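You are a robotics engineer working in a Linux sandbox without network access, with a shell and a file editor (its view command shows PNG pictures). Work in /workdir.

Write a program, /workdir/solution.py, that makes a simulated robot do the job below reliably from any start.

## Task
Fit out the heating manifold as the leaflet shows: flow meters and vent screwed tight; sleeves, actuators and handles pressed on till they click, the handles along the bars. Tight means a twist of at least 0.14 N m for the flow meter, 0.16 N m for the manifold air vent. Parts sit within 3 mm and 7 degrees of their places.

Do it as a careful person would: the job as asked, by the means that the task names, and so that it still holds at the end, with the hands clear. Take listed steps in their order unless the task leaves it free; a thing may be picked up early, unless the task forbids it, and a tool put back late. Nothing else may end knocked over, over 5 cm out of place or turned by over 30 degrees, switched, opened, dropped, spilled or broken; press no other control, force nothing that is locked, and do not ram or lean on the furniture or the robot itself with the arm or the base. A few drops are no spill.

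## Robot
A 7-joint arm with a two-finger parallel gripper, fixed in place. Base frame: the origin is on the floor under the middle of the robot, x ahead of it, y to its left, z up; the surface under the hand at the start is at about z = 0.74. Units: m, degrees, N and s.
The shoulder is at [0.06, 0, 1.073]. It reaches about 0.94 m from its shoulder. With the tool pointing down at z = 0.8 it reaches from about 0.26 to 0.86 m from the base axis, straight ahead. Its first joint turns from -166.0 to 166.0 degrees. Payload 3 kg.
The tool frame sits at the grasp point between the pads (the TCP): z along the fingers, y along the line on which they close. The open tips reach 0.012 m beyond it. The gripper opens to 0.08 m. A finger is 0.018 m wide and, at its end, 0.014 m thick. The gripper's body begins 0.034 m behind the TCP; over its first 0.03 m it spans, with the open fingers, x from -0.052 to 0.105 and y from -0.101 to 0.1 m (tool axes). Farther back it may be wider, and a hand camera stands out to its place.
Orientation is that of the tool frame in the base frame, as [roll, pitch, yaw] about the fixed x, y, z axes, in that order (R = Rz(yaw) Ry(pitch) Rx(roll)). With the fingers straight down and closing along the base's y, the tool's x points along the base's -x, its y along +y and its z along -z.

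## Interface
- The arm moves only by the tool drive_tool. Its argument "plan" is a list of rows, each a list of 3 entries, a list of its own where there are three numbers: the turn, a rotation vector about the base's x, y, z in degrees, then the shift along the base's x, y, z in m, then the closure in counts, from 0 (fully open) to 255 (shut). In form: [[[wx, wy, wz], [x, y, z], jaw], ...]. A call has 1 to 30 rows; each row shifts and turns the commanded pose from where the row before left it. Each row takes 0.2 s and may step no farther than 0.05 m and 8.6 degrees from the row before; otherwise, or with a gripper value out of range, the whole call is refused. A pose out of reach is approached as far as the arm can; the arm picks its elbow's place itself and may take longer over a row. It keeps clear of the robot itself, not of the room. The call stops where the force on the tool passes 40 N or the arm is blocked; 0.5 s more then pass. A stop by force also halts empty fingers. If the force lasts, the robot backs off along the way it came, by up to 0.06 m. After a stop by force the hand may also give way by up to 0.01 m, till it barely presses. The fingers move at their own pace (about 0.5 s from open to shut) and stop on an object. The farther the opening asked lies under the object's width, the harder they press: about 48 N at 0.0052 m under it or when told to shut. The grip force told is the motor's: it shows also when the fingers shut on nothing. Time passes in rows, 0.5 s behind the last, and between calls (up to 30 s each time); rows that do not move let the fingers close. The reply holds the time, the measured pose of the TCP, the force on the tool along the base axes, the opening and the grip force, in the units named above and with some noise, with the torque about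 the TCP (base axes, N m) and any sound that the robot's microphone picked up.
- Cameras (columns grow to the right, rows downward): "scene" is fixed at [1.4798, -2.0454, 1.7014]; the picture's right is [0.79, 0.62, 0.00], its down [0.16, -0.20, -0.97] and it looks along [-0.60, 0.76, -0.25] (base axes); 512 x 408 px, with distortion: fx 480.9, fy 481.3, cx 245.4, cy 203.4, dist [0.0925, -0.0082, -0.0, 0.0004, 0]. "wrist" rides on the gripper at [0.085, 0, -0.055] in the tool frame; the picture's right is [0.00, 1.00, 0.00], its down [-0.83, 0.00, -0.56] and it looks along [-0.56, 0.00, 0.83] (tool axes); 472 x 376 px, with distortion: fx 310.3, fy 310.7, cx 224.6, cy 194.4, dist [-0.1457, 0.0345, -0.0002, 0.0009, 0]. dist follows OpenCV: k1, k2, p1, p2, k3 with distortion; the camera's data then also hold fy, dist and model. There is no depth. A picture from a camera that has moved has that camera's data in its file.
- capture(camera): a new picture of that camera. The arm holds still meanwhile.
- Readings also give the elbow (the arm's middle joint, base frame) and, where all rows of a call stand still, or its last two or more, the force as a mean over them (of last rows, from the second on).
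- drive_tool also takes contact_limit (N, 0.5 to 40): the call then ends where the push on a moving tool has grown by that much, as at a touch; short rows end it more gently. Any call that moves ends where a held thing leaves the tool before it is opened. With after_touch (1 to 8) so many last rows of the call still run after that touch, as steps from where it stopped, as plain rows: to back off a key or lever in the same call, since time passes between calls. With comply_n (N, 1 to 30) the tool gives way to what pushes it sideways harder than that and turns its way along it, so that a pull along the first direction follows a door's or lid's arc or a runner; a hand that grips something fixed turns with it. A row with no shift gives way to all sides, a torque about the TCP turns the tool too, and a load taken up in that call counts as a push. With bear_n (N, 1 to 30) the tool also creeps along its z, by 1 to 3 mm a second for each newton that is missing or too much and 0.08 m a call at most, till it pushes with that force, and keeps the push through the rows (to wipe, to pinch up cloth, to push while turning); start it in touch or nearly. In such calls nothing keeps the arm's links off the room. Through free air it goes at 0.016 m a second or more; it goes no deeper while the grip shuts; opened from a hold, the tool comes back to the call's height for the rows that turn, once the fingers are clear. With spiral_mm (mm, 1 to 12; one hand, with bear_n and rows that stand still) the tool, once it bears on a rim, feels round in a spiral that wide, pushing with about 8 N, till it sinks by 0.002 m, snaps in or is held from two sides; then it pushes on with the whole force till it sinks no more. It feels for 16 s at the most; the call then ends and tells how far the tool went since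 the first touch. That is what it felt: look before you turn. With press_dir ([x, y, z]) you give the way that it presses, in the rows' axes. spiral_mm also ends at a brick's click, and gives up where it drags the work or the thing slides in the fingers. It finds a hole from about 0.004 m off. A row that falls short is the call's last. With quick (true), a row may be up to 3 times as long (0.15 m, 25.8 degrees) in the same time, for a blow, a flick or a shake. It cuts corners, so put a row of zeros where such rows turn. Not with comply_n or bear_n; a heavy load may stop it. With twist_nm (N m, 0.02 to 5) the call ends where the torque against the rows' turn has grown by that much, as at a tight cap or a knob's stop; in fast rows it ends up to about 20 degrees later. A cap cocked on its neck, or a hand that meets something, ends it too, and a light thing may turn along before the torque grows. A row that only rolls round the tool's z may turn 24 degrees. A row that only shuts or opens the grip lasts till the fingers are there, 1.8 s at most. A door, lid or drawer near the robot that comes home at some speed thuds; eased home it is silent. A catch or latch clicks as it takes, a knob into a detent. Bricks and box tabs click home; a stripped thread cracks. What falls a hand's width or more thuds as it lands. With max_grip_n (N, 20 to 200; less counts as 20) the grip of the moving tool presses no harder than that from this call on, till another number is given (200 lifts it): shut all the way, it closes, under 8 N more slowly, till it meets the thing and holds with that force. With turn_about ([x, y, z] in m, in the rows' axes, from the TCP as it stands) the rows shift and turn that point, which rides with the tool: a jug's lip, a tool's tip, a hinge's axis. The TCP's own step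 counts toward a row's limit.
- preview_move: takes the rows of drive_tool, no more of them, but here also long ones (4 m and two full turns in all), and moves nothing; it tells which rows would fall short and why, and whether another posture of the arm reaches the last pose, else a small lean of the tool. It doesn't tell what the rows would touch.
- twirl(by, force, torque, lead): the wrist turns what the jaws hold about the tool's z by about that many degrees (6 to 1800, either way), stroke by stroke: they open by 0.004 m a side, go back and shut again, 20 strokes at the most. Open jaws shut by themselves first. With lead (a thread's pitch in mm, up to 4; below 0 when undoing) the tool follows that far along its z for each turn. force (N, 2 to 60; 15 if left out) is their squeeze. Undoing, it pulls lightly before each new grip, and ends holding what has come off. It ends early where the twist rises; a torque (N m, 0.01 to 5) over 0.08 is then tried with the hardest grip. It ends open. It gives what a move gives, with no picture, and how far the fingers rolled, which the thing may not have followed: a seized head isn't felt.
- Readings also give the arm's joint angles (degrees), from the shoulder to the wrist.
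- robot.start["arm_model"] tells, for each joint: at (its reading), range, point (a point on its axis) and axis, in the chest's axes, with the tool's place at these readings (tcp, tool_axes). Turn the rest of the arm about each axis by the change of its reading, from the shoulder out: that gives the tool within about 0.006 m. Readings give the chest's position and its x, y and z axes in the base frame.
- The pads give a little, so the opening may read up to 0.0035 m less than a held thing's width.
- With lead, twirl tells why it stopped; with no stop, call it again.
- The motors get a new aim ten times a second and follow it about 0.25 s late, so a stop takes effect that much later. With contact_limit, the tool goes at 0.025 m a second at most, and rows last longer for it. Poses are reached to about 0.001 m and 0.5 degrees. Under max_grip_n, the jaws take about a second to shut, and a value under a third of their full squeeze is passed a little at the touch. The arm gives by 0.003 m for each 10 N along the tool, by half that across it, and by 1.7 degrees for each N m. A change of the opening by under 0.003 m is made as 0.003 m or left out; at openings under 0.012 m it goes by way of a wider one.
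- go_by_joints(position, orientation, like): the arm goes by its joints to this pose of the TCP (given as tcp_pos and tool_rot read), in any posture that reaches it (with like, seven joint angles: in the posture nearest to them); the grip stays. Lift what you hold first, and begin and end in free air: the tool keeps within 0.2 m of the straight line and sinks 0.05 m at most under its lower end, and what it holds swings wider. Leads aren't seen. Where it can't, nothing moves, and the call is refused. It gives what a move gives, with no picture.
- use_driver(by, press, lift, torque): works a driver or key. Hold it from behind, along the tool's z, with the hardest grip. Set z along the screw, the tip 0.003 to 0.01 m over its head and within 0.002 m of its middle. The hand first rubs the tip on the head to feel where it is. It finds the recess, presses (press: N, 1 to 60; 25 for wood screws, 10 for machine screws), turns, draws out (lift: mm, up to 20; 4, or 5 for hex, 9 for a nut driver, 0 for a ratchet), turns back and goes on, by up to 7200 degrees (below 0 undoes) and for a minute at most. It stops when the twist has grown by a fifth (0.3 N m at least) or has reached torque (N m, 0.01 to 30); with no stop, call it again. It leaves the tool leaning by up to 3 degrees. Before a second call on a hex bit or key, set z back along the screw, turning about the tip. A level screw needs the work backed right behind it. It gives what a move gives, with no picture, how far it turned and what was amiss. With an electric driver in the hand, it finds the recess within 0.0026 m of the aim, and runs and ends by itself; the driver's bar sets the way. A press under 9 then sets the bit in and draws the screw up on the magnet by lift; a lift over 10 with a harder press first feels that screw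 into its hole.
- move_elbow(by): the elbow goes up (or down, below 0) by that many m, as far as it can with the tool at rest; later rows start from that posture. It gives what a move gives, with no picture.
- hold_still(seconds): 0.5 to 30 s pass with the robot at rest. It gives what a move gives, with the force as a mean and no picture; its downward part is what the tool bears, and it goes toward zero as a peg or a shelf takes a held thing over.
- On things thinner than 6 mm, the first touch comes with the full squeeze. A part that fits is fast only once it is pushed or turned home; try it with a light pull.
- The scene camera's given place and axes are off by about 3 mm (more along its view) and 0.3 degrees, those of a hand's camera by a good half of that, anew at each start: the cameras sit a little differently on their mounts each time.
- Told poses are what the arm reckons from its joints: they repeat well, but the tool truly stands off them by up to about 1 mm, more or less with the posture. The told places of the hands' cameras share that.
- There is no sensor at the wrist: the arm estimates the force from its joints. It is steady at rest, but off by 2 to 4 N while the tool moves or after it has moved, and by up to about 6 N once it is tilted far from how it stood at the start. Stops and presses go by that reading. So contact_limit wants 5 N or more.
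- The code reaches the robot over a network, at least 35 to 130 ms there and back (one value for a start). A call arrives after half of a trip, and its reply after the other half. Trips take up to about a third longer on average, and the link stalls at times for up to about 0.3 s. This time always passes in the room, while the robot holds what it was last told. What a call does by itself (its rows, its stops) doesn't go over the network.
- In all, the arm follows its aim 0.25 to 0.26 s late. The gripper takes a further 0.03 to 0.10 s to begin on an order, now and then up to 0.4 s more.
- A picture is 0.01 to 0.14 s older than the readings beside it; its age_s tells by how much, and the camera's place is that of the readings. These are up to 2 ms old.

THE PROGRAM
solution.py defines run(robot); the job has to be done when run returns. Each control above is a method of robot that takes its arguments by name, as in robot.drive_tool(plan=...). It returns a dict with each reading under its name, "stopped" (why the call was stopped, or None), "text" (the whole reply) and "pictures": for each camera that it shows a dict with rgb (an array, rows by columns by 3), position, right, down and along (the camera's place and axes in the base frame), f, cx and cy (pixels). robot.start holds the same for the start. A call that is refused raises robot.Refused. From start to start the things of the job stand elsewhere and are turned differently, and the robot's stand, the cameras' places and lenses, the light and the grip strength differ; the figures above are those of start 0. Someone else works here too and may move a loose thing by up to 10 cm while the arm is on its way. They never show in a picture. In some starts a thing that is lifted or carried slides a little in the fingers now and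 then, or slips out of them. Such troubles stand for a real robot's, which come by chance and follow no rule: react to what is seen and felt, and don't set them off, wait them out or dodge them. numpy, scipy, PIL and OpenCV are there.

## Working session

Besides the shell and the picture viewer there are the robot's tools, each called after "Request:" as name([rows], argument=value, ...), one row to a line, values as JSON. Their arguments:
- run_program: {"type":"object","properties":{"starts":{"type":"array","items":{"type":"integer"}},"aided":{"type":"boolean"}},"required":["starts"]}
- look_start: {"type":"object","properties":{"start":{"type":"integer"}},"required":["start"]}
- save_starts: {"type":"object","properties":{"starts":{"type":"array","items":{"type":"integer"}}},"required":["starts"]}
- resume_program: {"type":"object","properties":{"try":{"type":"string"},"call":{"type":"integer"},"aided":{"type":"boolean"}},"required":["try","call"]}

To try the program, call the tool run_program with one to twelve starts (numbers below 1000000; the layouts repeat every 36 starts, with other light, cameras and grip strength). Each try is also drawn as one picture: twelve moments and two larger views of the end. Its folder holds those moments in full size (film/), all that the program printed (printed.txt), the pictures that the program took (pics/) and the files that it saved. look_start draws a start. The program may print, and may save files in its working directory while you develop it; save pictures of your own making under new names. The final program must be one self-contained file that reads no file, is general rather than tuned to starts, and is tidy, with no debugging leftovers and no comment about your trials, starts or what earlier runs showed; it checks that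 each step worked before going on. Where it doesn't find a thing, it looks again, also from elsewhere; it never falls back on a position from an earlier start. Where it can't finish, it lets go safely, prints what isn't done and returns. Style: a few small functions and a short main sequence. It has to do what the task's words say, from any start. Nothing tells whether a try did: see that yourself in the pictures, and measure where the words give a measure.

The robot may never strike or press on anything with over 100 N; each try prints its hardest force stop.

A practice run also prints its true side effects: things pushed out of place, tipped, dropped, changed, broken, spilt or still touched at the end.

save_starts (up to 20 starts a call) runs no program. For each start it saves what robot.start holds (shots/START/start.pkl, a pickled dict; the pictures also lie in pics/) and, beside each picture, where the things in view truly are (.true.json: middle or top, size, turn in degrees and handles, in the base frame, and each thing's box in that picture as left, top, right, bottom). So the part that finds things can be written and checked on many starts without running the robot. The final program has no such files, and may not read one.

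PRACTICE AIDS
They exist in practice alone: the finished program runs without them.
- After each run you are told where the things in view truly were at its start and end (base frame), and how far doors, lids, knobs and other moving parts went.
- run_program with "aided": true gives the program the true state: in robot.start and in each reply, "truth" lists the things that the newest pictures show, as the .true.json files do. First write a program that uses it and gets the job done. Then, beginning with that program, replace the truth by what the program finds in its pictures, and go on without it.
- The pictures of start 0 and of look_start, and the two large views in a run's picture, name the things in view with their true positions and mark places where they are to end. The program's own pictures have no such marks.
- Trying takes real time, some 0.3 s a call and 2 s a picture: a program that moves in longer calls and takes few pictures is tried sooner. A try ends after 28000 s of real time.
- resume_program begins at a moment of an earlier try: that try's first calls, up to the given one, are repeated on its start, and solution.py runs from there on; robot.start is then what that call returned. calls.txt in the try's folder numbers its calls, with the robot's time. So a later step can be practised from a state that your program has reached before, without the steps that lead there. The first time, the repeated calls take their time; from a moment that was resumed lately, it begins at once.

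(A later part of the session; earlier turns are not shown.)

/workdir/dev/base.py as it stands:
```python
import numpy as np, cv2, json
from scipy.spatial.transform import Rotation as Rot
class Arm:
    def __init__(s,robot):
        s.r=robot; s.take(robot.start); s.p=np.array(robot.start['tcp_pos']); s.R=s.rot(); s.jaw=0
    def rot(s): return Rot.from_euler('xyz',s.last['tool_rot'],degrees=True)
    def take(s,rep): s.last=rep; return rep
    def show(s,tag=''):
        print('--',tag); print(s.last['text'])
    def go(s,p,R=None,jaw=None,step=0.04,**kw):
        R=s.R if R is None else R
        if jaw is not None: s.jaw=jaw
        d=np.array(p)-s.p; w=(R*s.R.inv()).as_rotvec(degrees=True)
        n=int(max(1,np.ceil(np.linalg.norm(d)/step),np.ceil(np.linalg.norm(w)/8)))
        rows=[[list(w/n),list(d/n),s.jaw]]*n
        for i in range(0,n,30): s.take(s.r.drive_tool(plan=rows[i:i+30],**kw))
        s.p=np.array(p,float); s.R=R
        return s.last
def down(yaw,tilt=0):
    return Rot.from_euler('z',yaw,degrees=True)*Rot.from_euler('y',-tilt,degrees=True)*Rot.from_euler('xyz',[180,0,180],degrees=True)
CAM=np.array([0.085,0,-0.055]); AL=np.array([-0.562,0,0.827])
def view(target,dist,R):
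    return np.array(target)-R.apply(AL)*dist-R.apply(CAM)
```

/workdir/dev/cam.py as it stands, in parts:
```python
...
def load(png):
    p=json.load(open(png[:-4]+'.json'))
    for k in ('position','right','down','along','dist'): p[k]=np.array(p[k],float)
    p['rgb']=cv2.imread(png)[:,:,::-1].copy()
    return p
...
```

View /tmp/a.png

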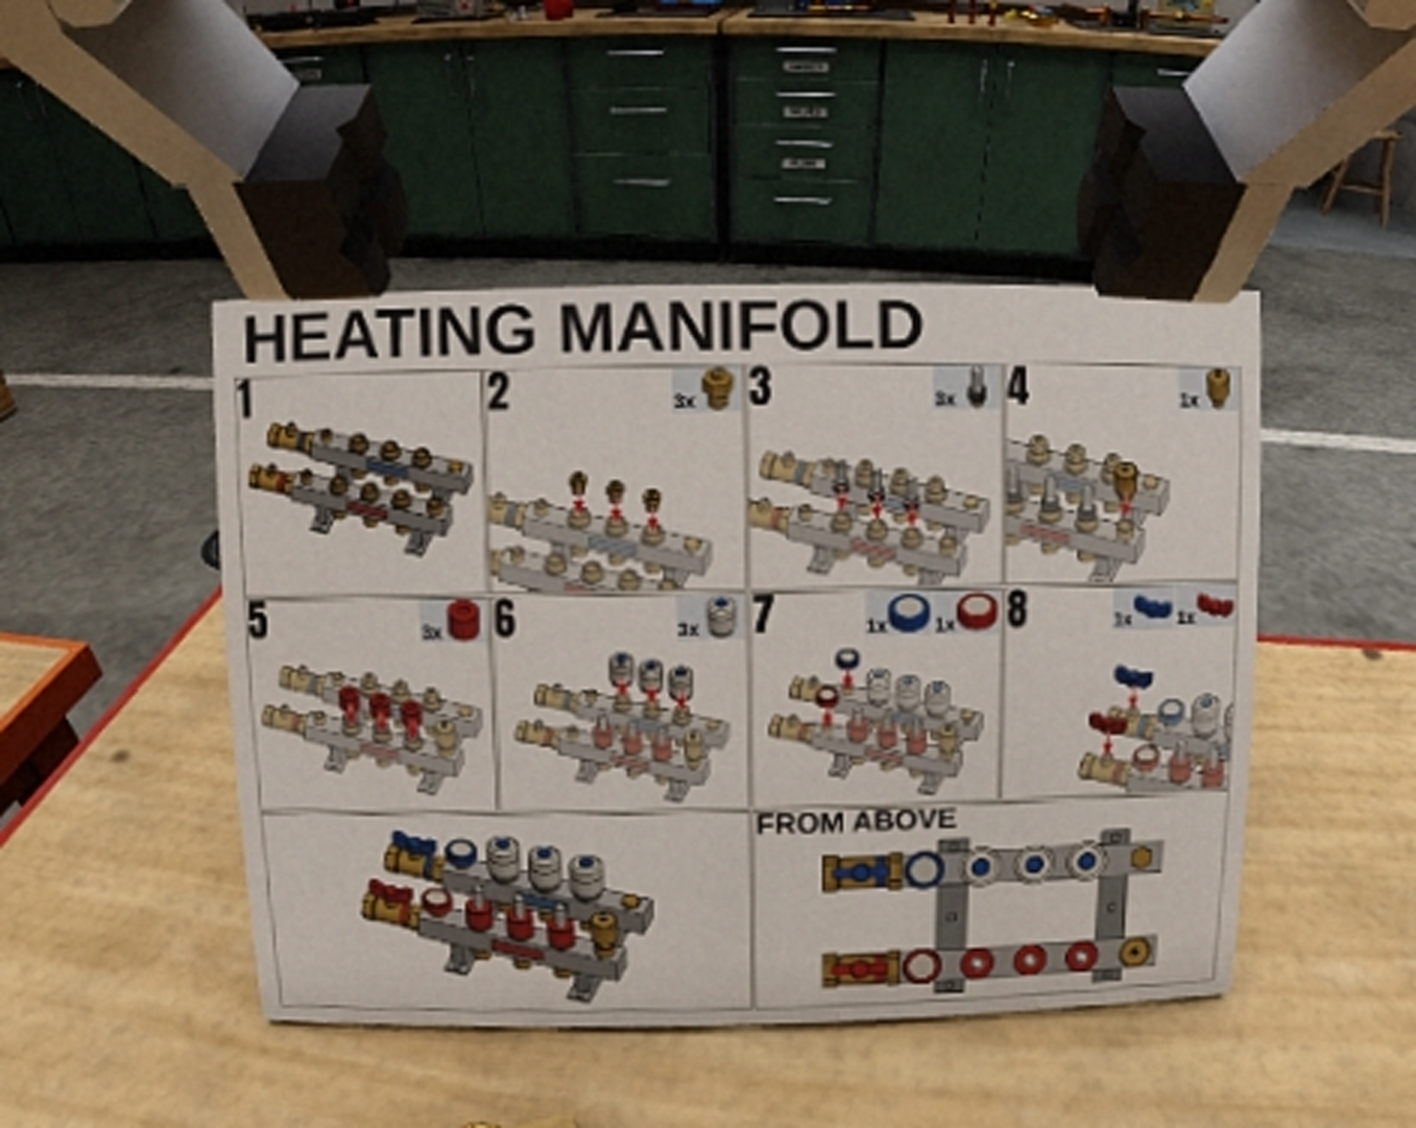

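View /tmp/b.png

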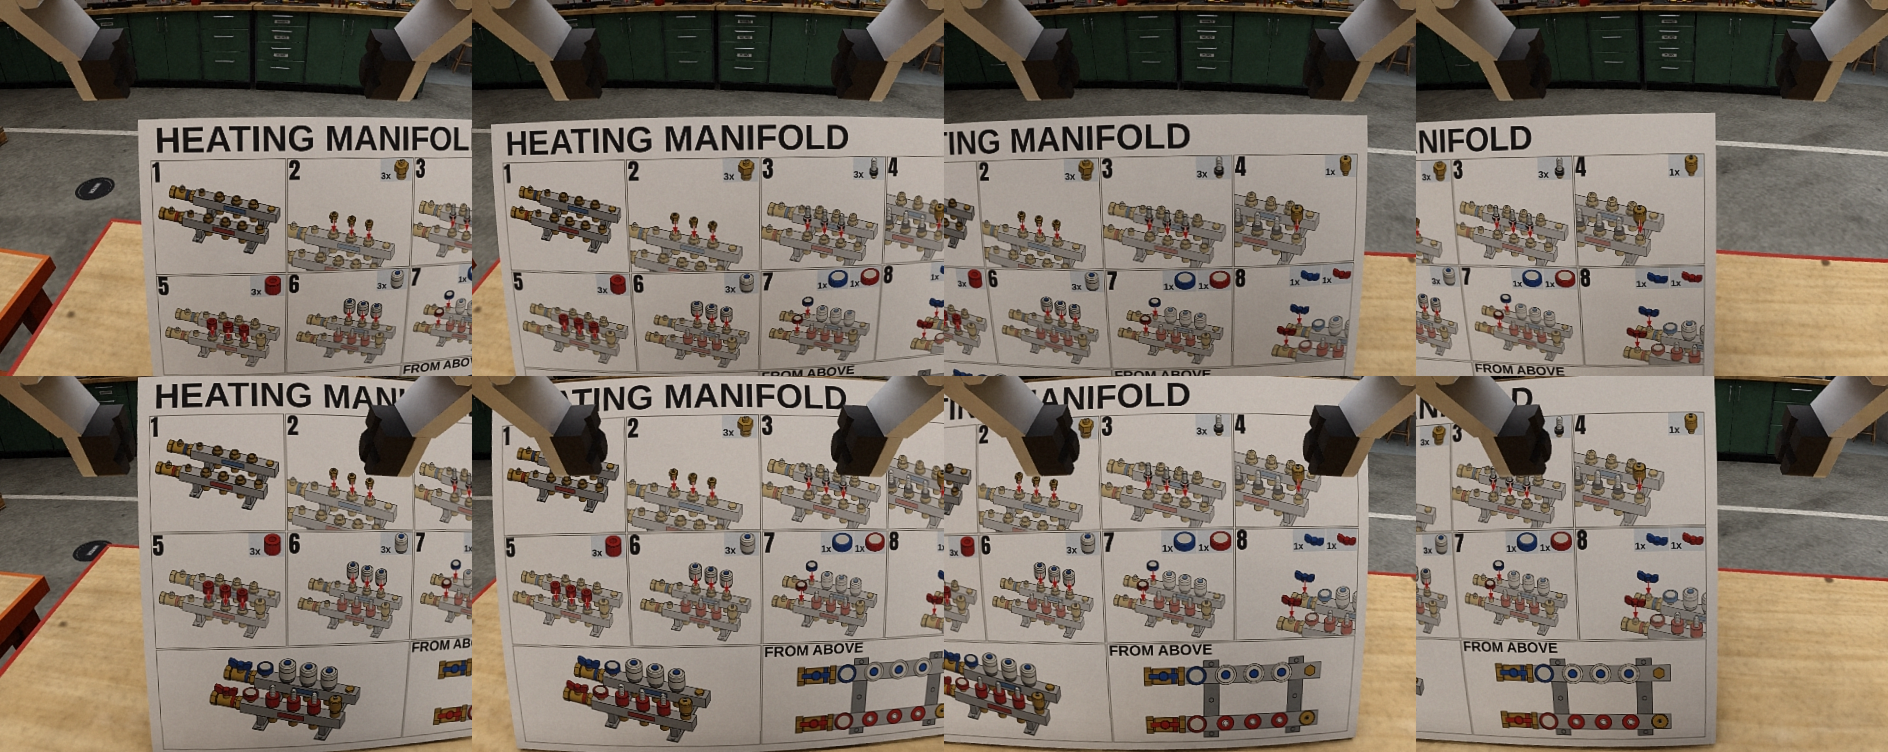

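View /workdir/runs/003_start15/film.png

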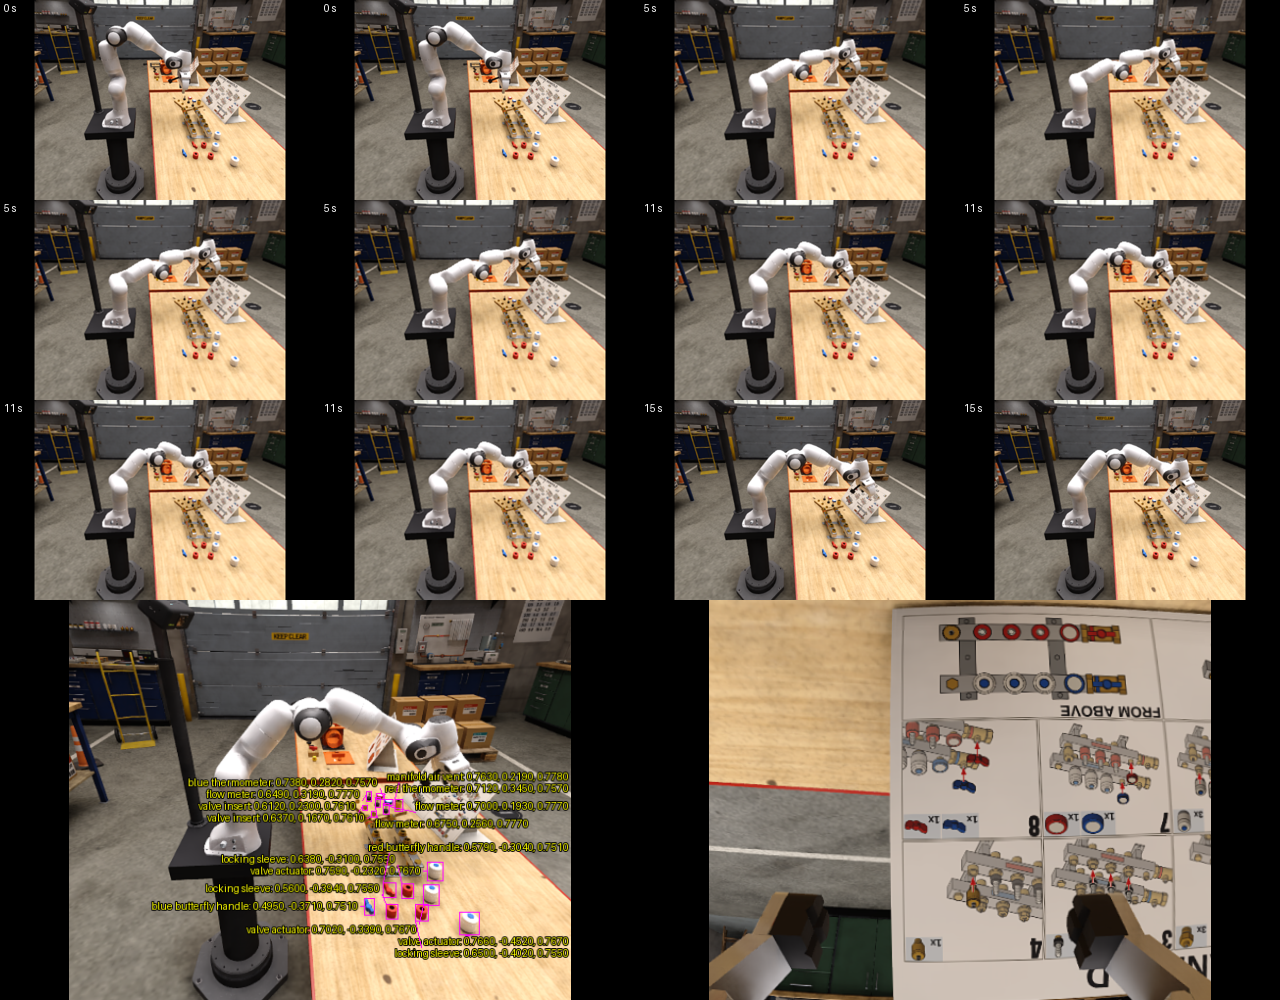

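```bash
cd /workdir; ls -la runs/003_start15/film; python3 - <<'E'
import json,glob
seen={}
for f in glob.glob('shots/*/pics/*true.json'):
    for t in json.load(open(f))['things']:
        seen.setdefault(t['name'],t)
for k,v in seen.items(): print(v)
E
```

```text
total 3336
drwxr-xr-x 2 agent agent   4096 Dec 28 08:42 .
drwxr-xr-x 4 agent agent   4096 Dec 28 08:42 ..
-rw-r--r-- 1 agent agent 302851 Jan  1  1970 00_0s.png
-rw-r--r-- 1 agent agent 302851 Jan  1  1970 01_0s.png
-rw-r--r-- 1 agent agent 270490 Jan  1  1970 02_5s.png
-rw-r--r-- 1 agent agent 270490 Jan  1  1970 03_5s.png
-rw-r--r-- 1 agent agent 270490 Jan  1  1970 04_5s.png
-rw-r--r-- 1 agent agent 270490 Jan  1  1970 05_5s.png
-rw-r--r-- 1 agent agent 272785 Jan  1  1970 06_11s.png
-rw-r--r-- 1 agent agent 272785 Jan  1  1970 07_11s.png
-rw-r--r-- 1 agent agent 272785 Jan  1  1970 08_11s.png
-rw-r--r-- 1 agent agent 272785 Jan  1  1970 09_11s.png
-rw-r--r-- 1 agent agent 299701 Jan  1  1970 10_15s.png
-rw-r--r-- 1 agent agent 299701 Jan  1  1970 11_15s.png
{'name': 'valve insert', 'centre': [0.253, 0.591, 0.761], 'size': [0.024, 0.02, 0.036], 'yaw': -37.0, 'tilt': 0, 'foot_top_z': [0.743, 0.779], 'box': [254, 170, 268, 187]}
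{'name': 'red thermometer', 'centre': [0.334, 0.7, 0.757], 'size': [0.039, 0.039, 0.029], 'yaw': -37.0, 'tilt': 0, 'foot_top_z': [0.743, 0.772], 'box': [308, 208, 333, 230]}
{'name': 'blue thermometer', 'centre': [0.388, 0.66, 0.757], 'size': [0.039, 0.039, 0.029], 'yaw': -37.0, 'tilt': 0, 'foot_top_z': [0.743, 0.772], 'box': [282, 232, 305, 253]}
{'name': 'valve actuator', 'centre': [0.749, 0.351, 0.767], 'size': [0.041, 0.041, 0.055], 'yaw': -77.0, 'tilt': 0, 'foot_top_z': [0.74, 0.795], 'box': [142, 335, 162, 359]}
{'name': 'flow meter', 'centre': [0.293, 0.646, 0.777], 'size': [0.025, 0.025, 0.062], 'yaw': -37.0, 'tilt': 0, 'foot_top_z': [0.746, 0.808], 'box': [285, 191, 302, 219]}
{'name': 'locking sleeve', 'centre': [0.596, 0.167, 0.755], 'size': [0.034, 0.034, 0.03], 'yaw': -32.0, 'tilt': 0, 'foot_top_z': [0.74, 0.77]}
{'name': 'manifold air vent', 'centre': [0.443, 0.619, 0.778], 'size': [0.034, 0.034, 0.065], 'yaw': -37.0, 'tilt': 0, 'foot_top_z': [0.746, 0.811], 'box': [260, 257, 281, 285]}
{'name': 'red butterfly handle', 'centre': [0.533, 0.111, 0.751], 'size': [0.056, 0.02, 0.022], 'yaw': -19.0, 'tilt': 0, 'foot_top_z': [0.74, 0.762], 'box': [31, 273, 43, 294]}
{'name': 'blue butterfly handle', 'centre': [0.643, 0.133, 0.751], 'size': [0.056, 0.02, 0.022], 'yaw': -14.0, 'tilt': 0, 'foot_top_z': [0.74, 0.762], 'box': [128, 380, 138, 397]}
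{'name': 'drilled parts board', 'centre': [0.196, 0.554, 0.749], 'size': [0.2, 0.2, 0.018], 'yaw': -37.0, 'tilt': 0, 'foot_top_z': [0.74, 0.758], 'box': [454, -7, 477, 26]}
```

```bash
cd /workdir; cat dev/base.py > solution.py; cat >> solution.py <<'E'
def run(robot):
    a=Arm(robot)
    def shot(t,d,yaw,tilt,tag):
        R=down(yaw,tilt); p=view(t,d,R)
        a.go(p,R); robot.capture(camera='wrist'); print(tag,np.round(p,3),a.last['tcp_pos'],a.last['tool_rot'],a.last['stopped'])
    # manifold, straight down and oblique
    for y in (0.07,-0.03,-0.13):
        shot([0.655,y,0.83],0.17,0,-34,'top')
    for y in (-0.13,-0.03,0.07):
        shot([0.61,y,0.83],0.15,0,0,'flow')
    for y in (0.07,-0.03,-0.13):
        shot([0.70,y,0.83],0.16,0,0,'ret')
    a.go([0.5,-0.05,1.05],down(0))
    for y in (-0.10,0.05):
        shot([0.61,y,0.83],0.22,0,38,'side')
    a.go([0.55,0.1,1.05],down(0))
    shot([0.66,0.25,0.77],0.27,0,-34,'boardtop')
    shot([0.612,0.23,0.77],0.15,20,0,'ins')
    shot([0.675,0.256,0.78],0.17,20,0,'fm')
    shot([0.74,0.27,0.78],0.17,20,0,'th')
    a.go([0.55,0.2,1.0],down(20))
    shot([0.65,0.24,0.77],0.22,5,30,'boardside')
    a.go([0.55,0.1,1.05],down(0))
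    a.go([0.55,-0.3,1.05],down(0))
    shot([0.62,-0.34,0.76],0.3,0,-34,'loosetop')
    shot([0.579,-0.304,0.76],0.14,0,0,'handle')
    shot([0.67,-0.32,0.77],0.17,0,0,'sleeve')
    shot([0.55,-0.33,0.76],0.2,0,28,'side')
E
```

```text
(no output)
```

Request:
run_program(starts=[15])

```text
start 15: the program ran to its end; ended at 42 s after 45 calls; force stops 0; side effects: none; picture: runs/004_start15/film.png
truly, at the start (base frame, m): valve insert middle [0.586, 0.293, 0.761], turned -68.0 degrees; valve insert middle [0.612, 0.23, 0.761], turned -51.0 degrees; valve insert middle [0.637, 0.167, 0.761], turned -34.0 degrees; red thermometer middle [0.712, 0.345, 0.757], turned -68.0 degrees; blue thermometer middle [0.738, 0.282, 0.757], turned -68.0 degrees; valve actuator middle [0.759, -0.232, 0.767], turned -120.0 degrees; flow meter middle [0.649, 0.319, 0.777], turned -68.0 degrees; locking sleeve middle [0.638, -0.31, 0.755], turned -90.0 degrees; valve actuator middle [0.702, -0.339, 0.767], turned -124.0 degrees; flow meter middle [0.675, 0.256, 0.777], turned -68.0 degrees; locking sleeve middle [0.56, -0.394, 0.755], turned -72.0 degrees; valve actuator middle [0.766, -0.452, 0.767], turned -59.0 degrees; flow meter middle [0.7, 0.193, 0.777], turned -68.0 degrees; locking sleeve middle [0.65, -0.402, 0.755], turned -85.0 degrees; manifold air vent middle [0.763, 0.219, 0.778], turned -68.0 degrees; red butterfly handle middle [0.579, -0.304, 0.751], turned -73.0 degrees
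truly, at the end (base frame, m): valve insert middle [0.612, 0.23, 0.761], turned -51.0 degrees; valve insert middle [0.637, 0.167, 0.761], turned -34.0 degrees; red thermometer middle [0.712, 0.345, 0.757], turned -68.0 degrees; blue thermometer middle [0.738, 0.282, 0.757], turned -68.0 degrees; valve actuator middle [0.759, -0.232, 0.767], turned -120.0 degrees; flow meter middle [0.649, 0.319, 0.777], turned -68.0 degrees; locking sleeve middle [0.638, -0.31, 0.755], turned -90.0 degrees; valve actuator middle [0.702, -0.339, 0.767], turned -124.0 degrees; flow meter middle [0.675, 0.256, 0.777], turned -68.0 degrees; locking sleeve middle [0.56, -0.394, 0.755], turned -72.0 degrees; valve actuator middle [0.766, -0.452, 0.767], turned -59.0 degrees; flow meter middle [0.7, 0.193, 0.777], turned -68.0 degrees; locking sleeve middle [0.65, -0.402, 0.755], turned -85.0 degrees; manifold air vent middle [0.763, 0.219, 0.778], turned -68.0 degrees; red butterfly handle middle [0.579, -0.304, 0.751], turned -73.0 degrees; blue butterfly handle middle [0.495, -0.371, 0.751], turned -78.0 degrees
top [0.694 0.07  0.907] [0.6937, 0.0708, 0.9068] [-179.7, -33.8, 179.8] None
top [ 0.694 -0.03   0.907] [0.6935, -0.03, 0.907] [-179.9, -33.8, 179.9] None
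top [ 0.694 -0.13   0.907] [0.6942, -0.1296, 0.9067] [180.0, -33.7, 179.9] None
flow [ 0.611 -0.13   0.899] [0.6099, -0.1302, 0.8987] [-179.9, 0.0, -180.0] None
flow [ 0.611 -0.03   0.899] [0.6106, -0.029, 0.8988] [-179.8, -0.2, -180.0] None
flow [0.611 0.07  0.899] [0.6104, 0.0702, 0.8989] [-179.8, -0.2, -180.0] None
ret [0.695 0.07  0.907] [0.6951, 0.0699, 0.9067] [-179.9, -0.4, 180.0] None
ret [ 0.695 -0.03   0.907] [0.6947, -0.0293, 0.9073] [179.9, -0.2, -179.9] None
ret [ 0.695 -0.13   0.907] [0.6947, -0.1302, 0.9074] [179.9, -0.2, -179.9] None
side [ 0.501 -0.1    0.906] [0.5009, -0.1, 0.906] [-179.7, 37.9, -179.7] None
side [0.501 0.05  0.906] [0.5007, 0.0501, 0.9058] [-179.8, 37.8, -179.9] None
boardtop [0.699 0.25  0.947] [0.694, 0.2461, 0.9506] [179.9, -32.8, -179.8] None
ins [0.613 0.23  0.839] [0.6083, 0.225, 0.842] [-179.9, 1.0, -160.2] None
fm [0.665 0.252 0.866] [0.6609, 0.2475, 0.8682] [-179.7, 0.7, -160.2] None
th [0.73  0.266 0.866] [0.7258, 0.2614, 0.8675] [-179.8, 0.7, -160.2] None
boardside [0.553 0.232 0.861] [0.5489, 0.227, 0.8628] [179.7, 30.9, -175.4] None
loosetop [ 0.659 -0.34   0.967] [0.6237, -0.3312, 0.9922] [179.7, -23.5, 179.9] None
handle [ 0.585 -0.304  0.821] [0.5501, -0.2974, 0.8465] [-180.0, 10.2, -179.7] None
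sleeve [ 0.659 -0.32   0.856] [0.6245, -0.3136, 0.8818] [180.0, 10.4, -179.9] None
side [ 0.474 -0.33   0.845] [0.4386, -0.3231, 0.8706] [-179.8, 38.9, -179.8] None
```

```bash
cd /workdir; cat >> dev/cam.py <<'E'
def sheet(files,out,cols=2,s=2,box=None):
    ims=[]
    for f in files:
        im=cv2.imread(f)
        if box: im=im[box[1]:box[3],box[0]:box[2]]
        im=cv2.resize(im,None,fx=s,fy=s,interpolation=cv2.INTER_CUBIC)
        cv2.putText(im,f.split('/')[-1][:-4],(5,18),0,0.6,(0,255,0),2); ims.append(im)
    while len(ims)%cols: ims.append(ims[0]*0)
    cv2.imwrite(out,np.vstack([np.hstack(ims[i:i+cols]) for i in range(0,len(ims),cols)]))
E
python3 -c "
import sys,glob;sys.path.insert(0,'dev')
from cam import *
fs=sorted(glob.glob('runs/004_start15/pics/*wrist.png'))[1:];print(fs)
sheet([fs[0],fs[2],fs[9],fs[10]],'/tmp/a.png')
sheet([fs[12],fs[13],fs[14],fs[15]],'/tmp/b.png')
sheet([fs[16],fs[17],fs[18],fs[19]],'/tmp/c.png')
"
```

```text
['runs/004_start15/pics/002_wrist.png', 'runs/004_start15/pics/004_wrist.png', 'runs/004_start15/pics/006_wrist.png', 'runs/004_start15/pics/009_wrist.png', 'runs/004_start15/pics/011_wrist.png', 'runs/004_start15/pics/013_wrist.png', 'runs/004_start15/pics/015_wrist.png', 'runs/004_start15/pics/017_wrist.png', 'runs/004_start15/pics/020_wrist.png', 'runs/004_start15/pics/024_wrist.png', 'runs/004_start15/pics/026_wrist.png', 'runs/004_start15/pics/030_wrist.png', 'runs/004_start15/pics/032_wrist.png', 'runs/004_start15/pics/034_wrist.png', 'runs/004_start15/pics/036_wrist.png', 'runs/004_start15/pics/040_wrist.png', 'runs/004_start15/pics/045_wrist.png', 'runs/004_start15/pics/047_wrist.png', 'runs/004_start15/pics/050_wrist.png', 'runs/004_start15/pics/052_wrist.png']
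```

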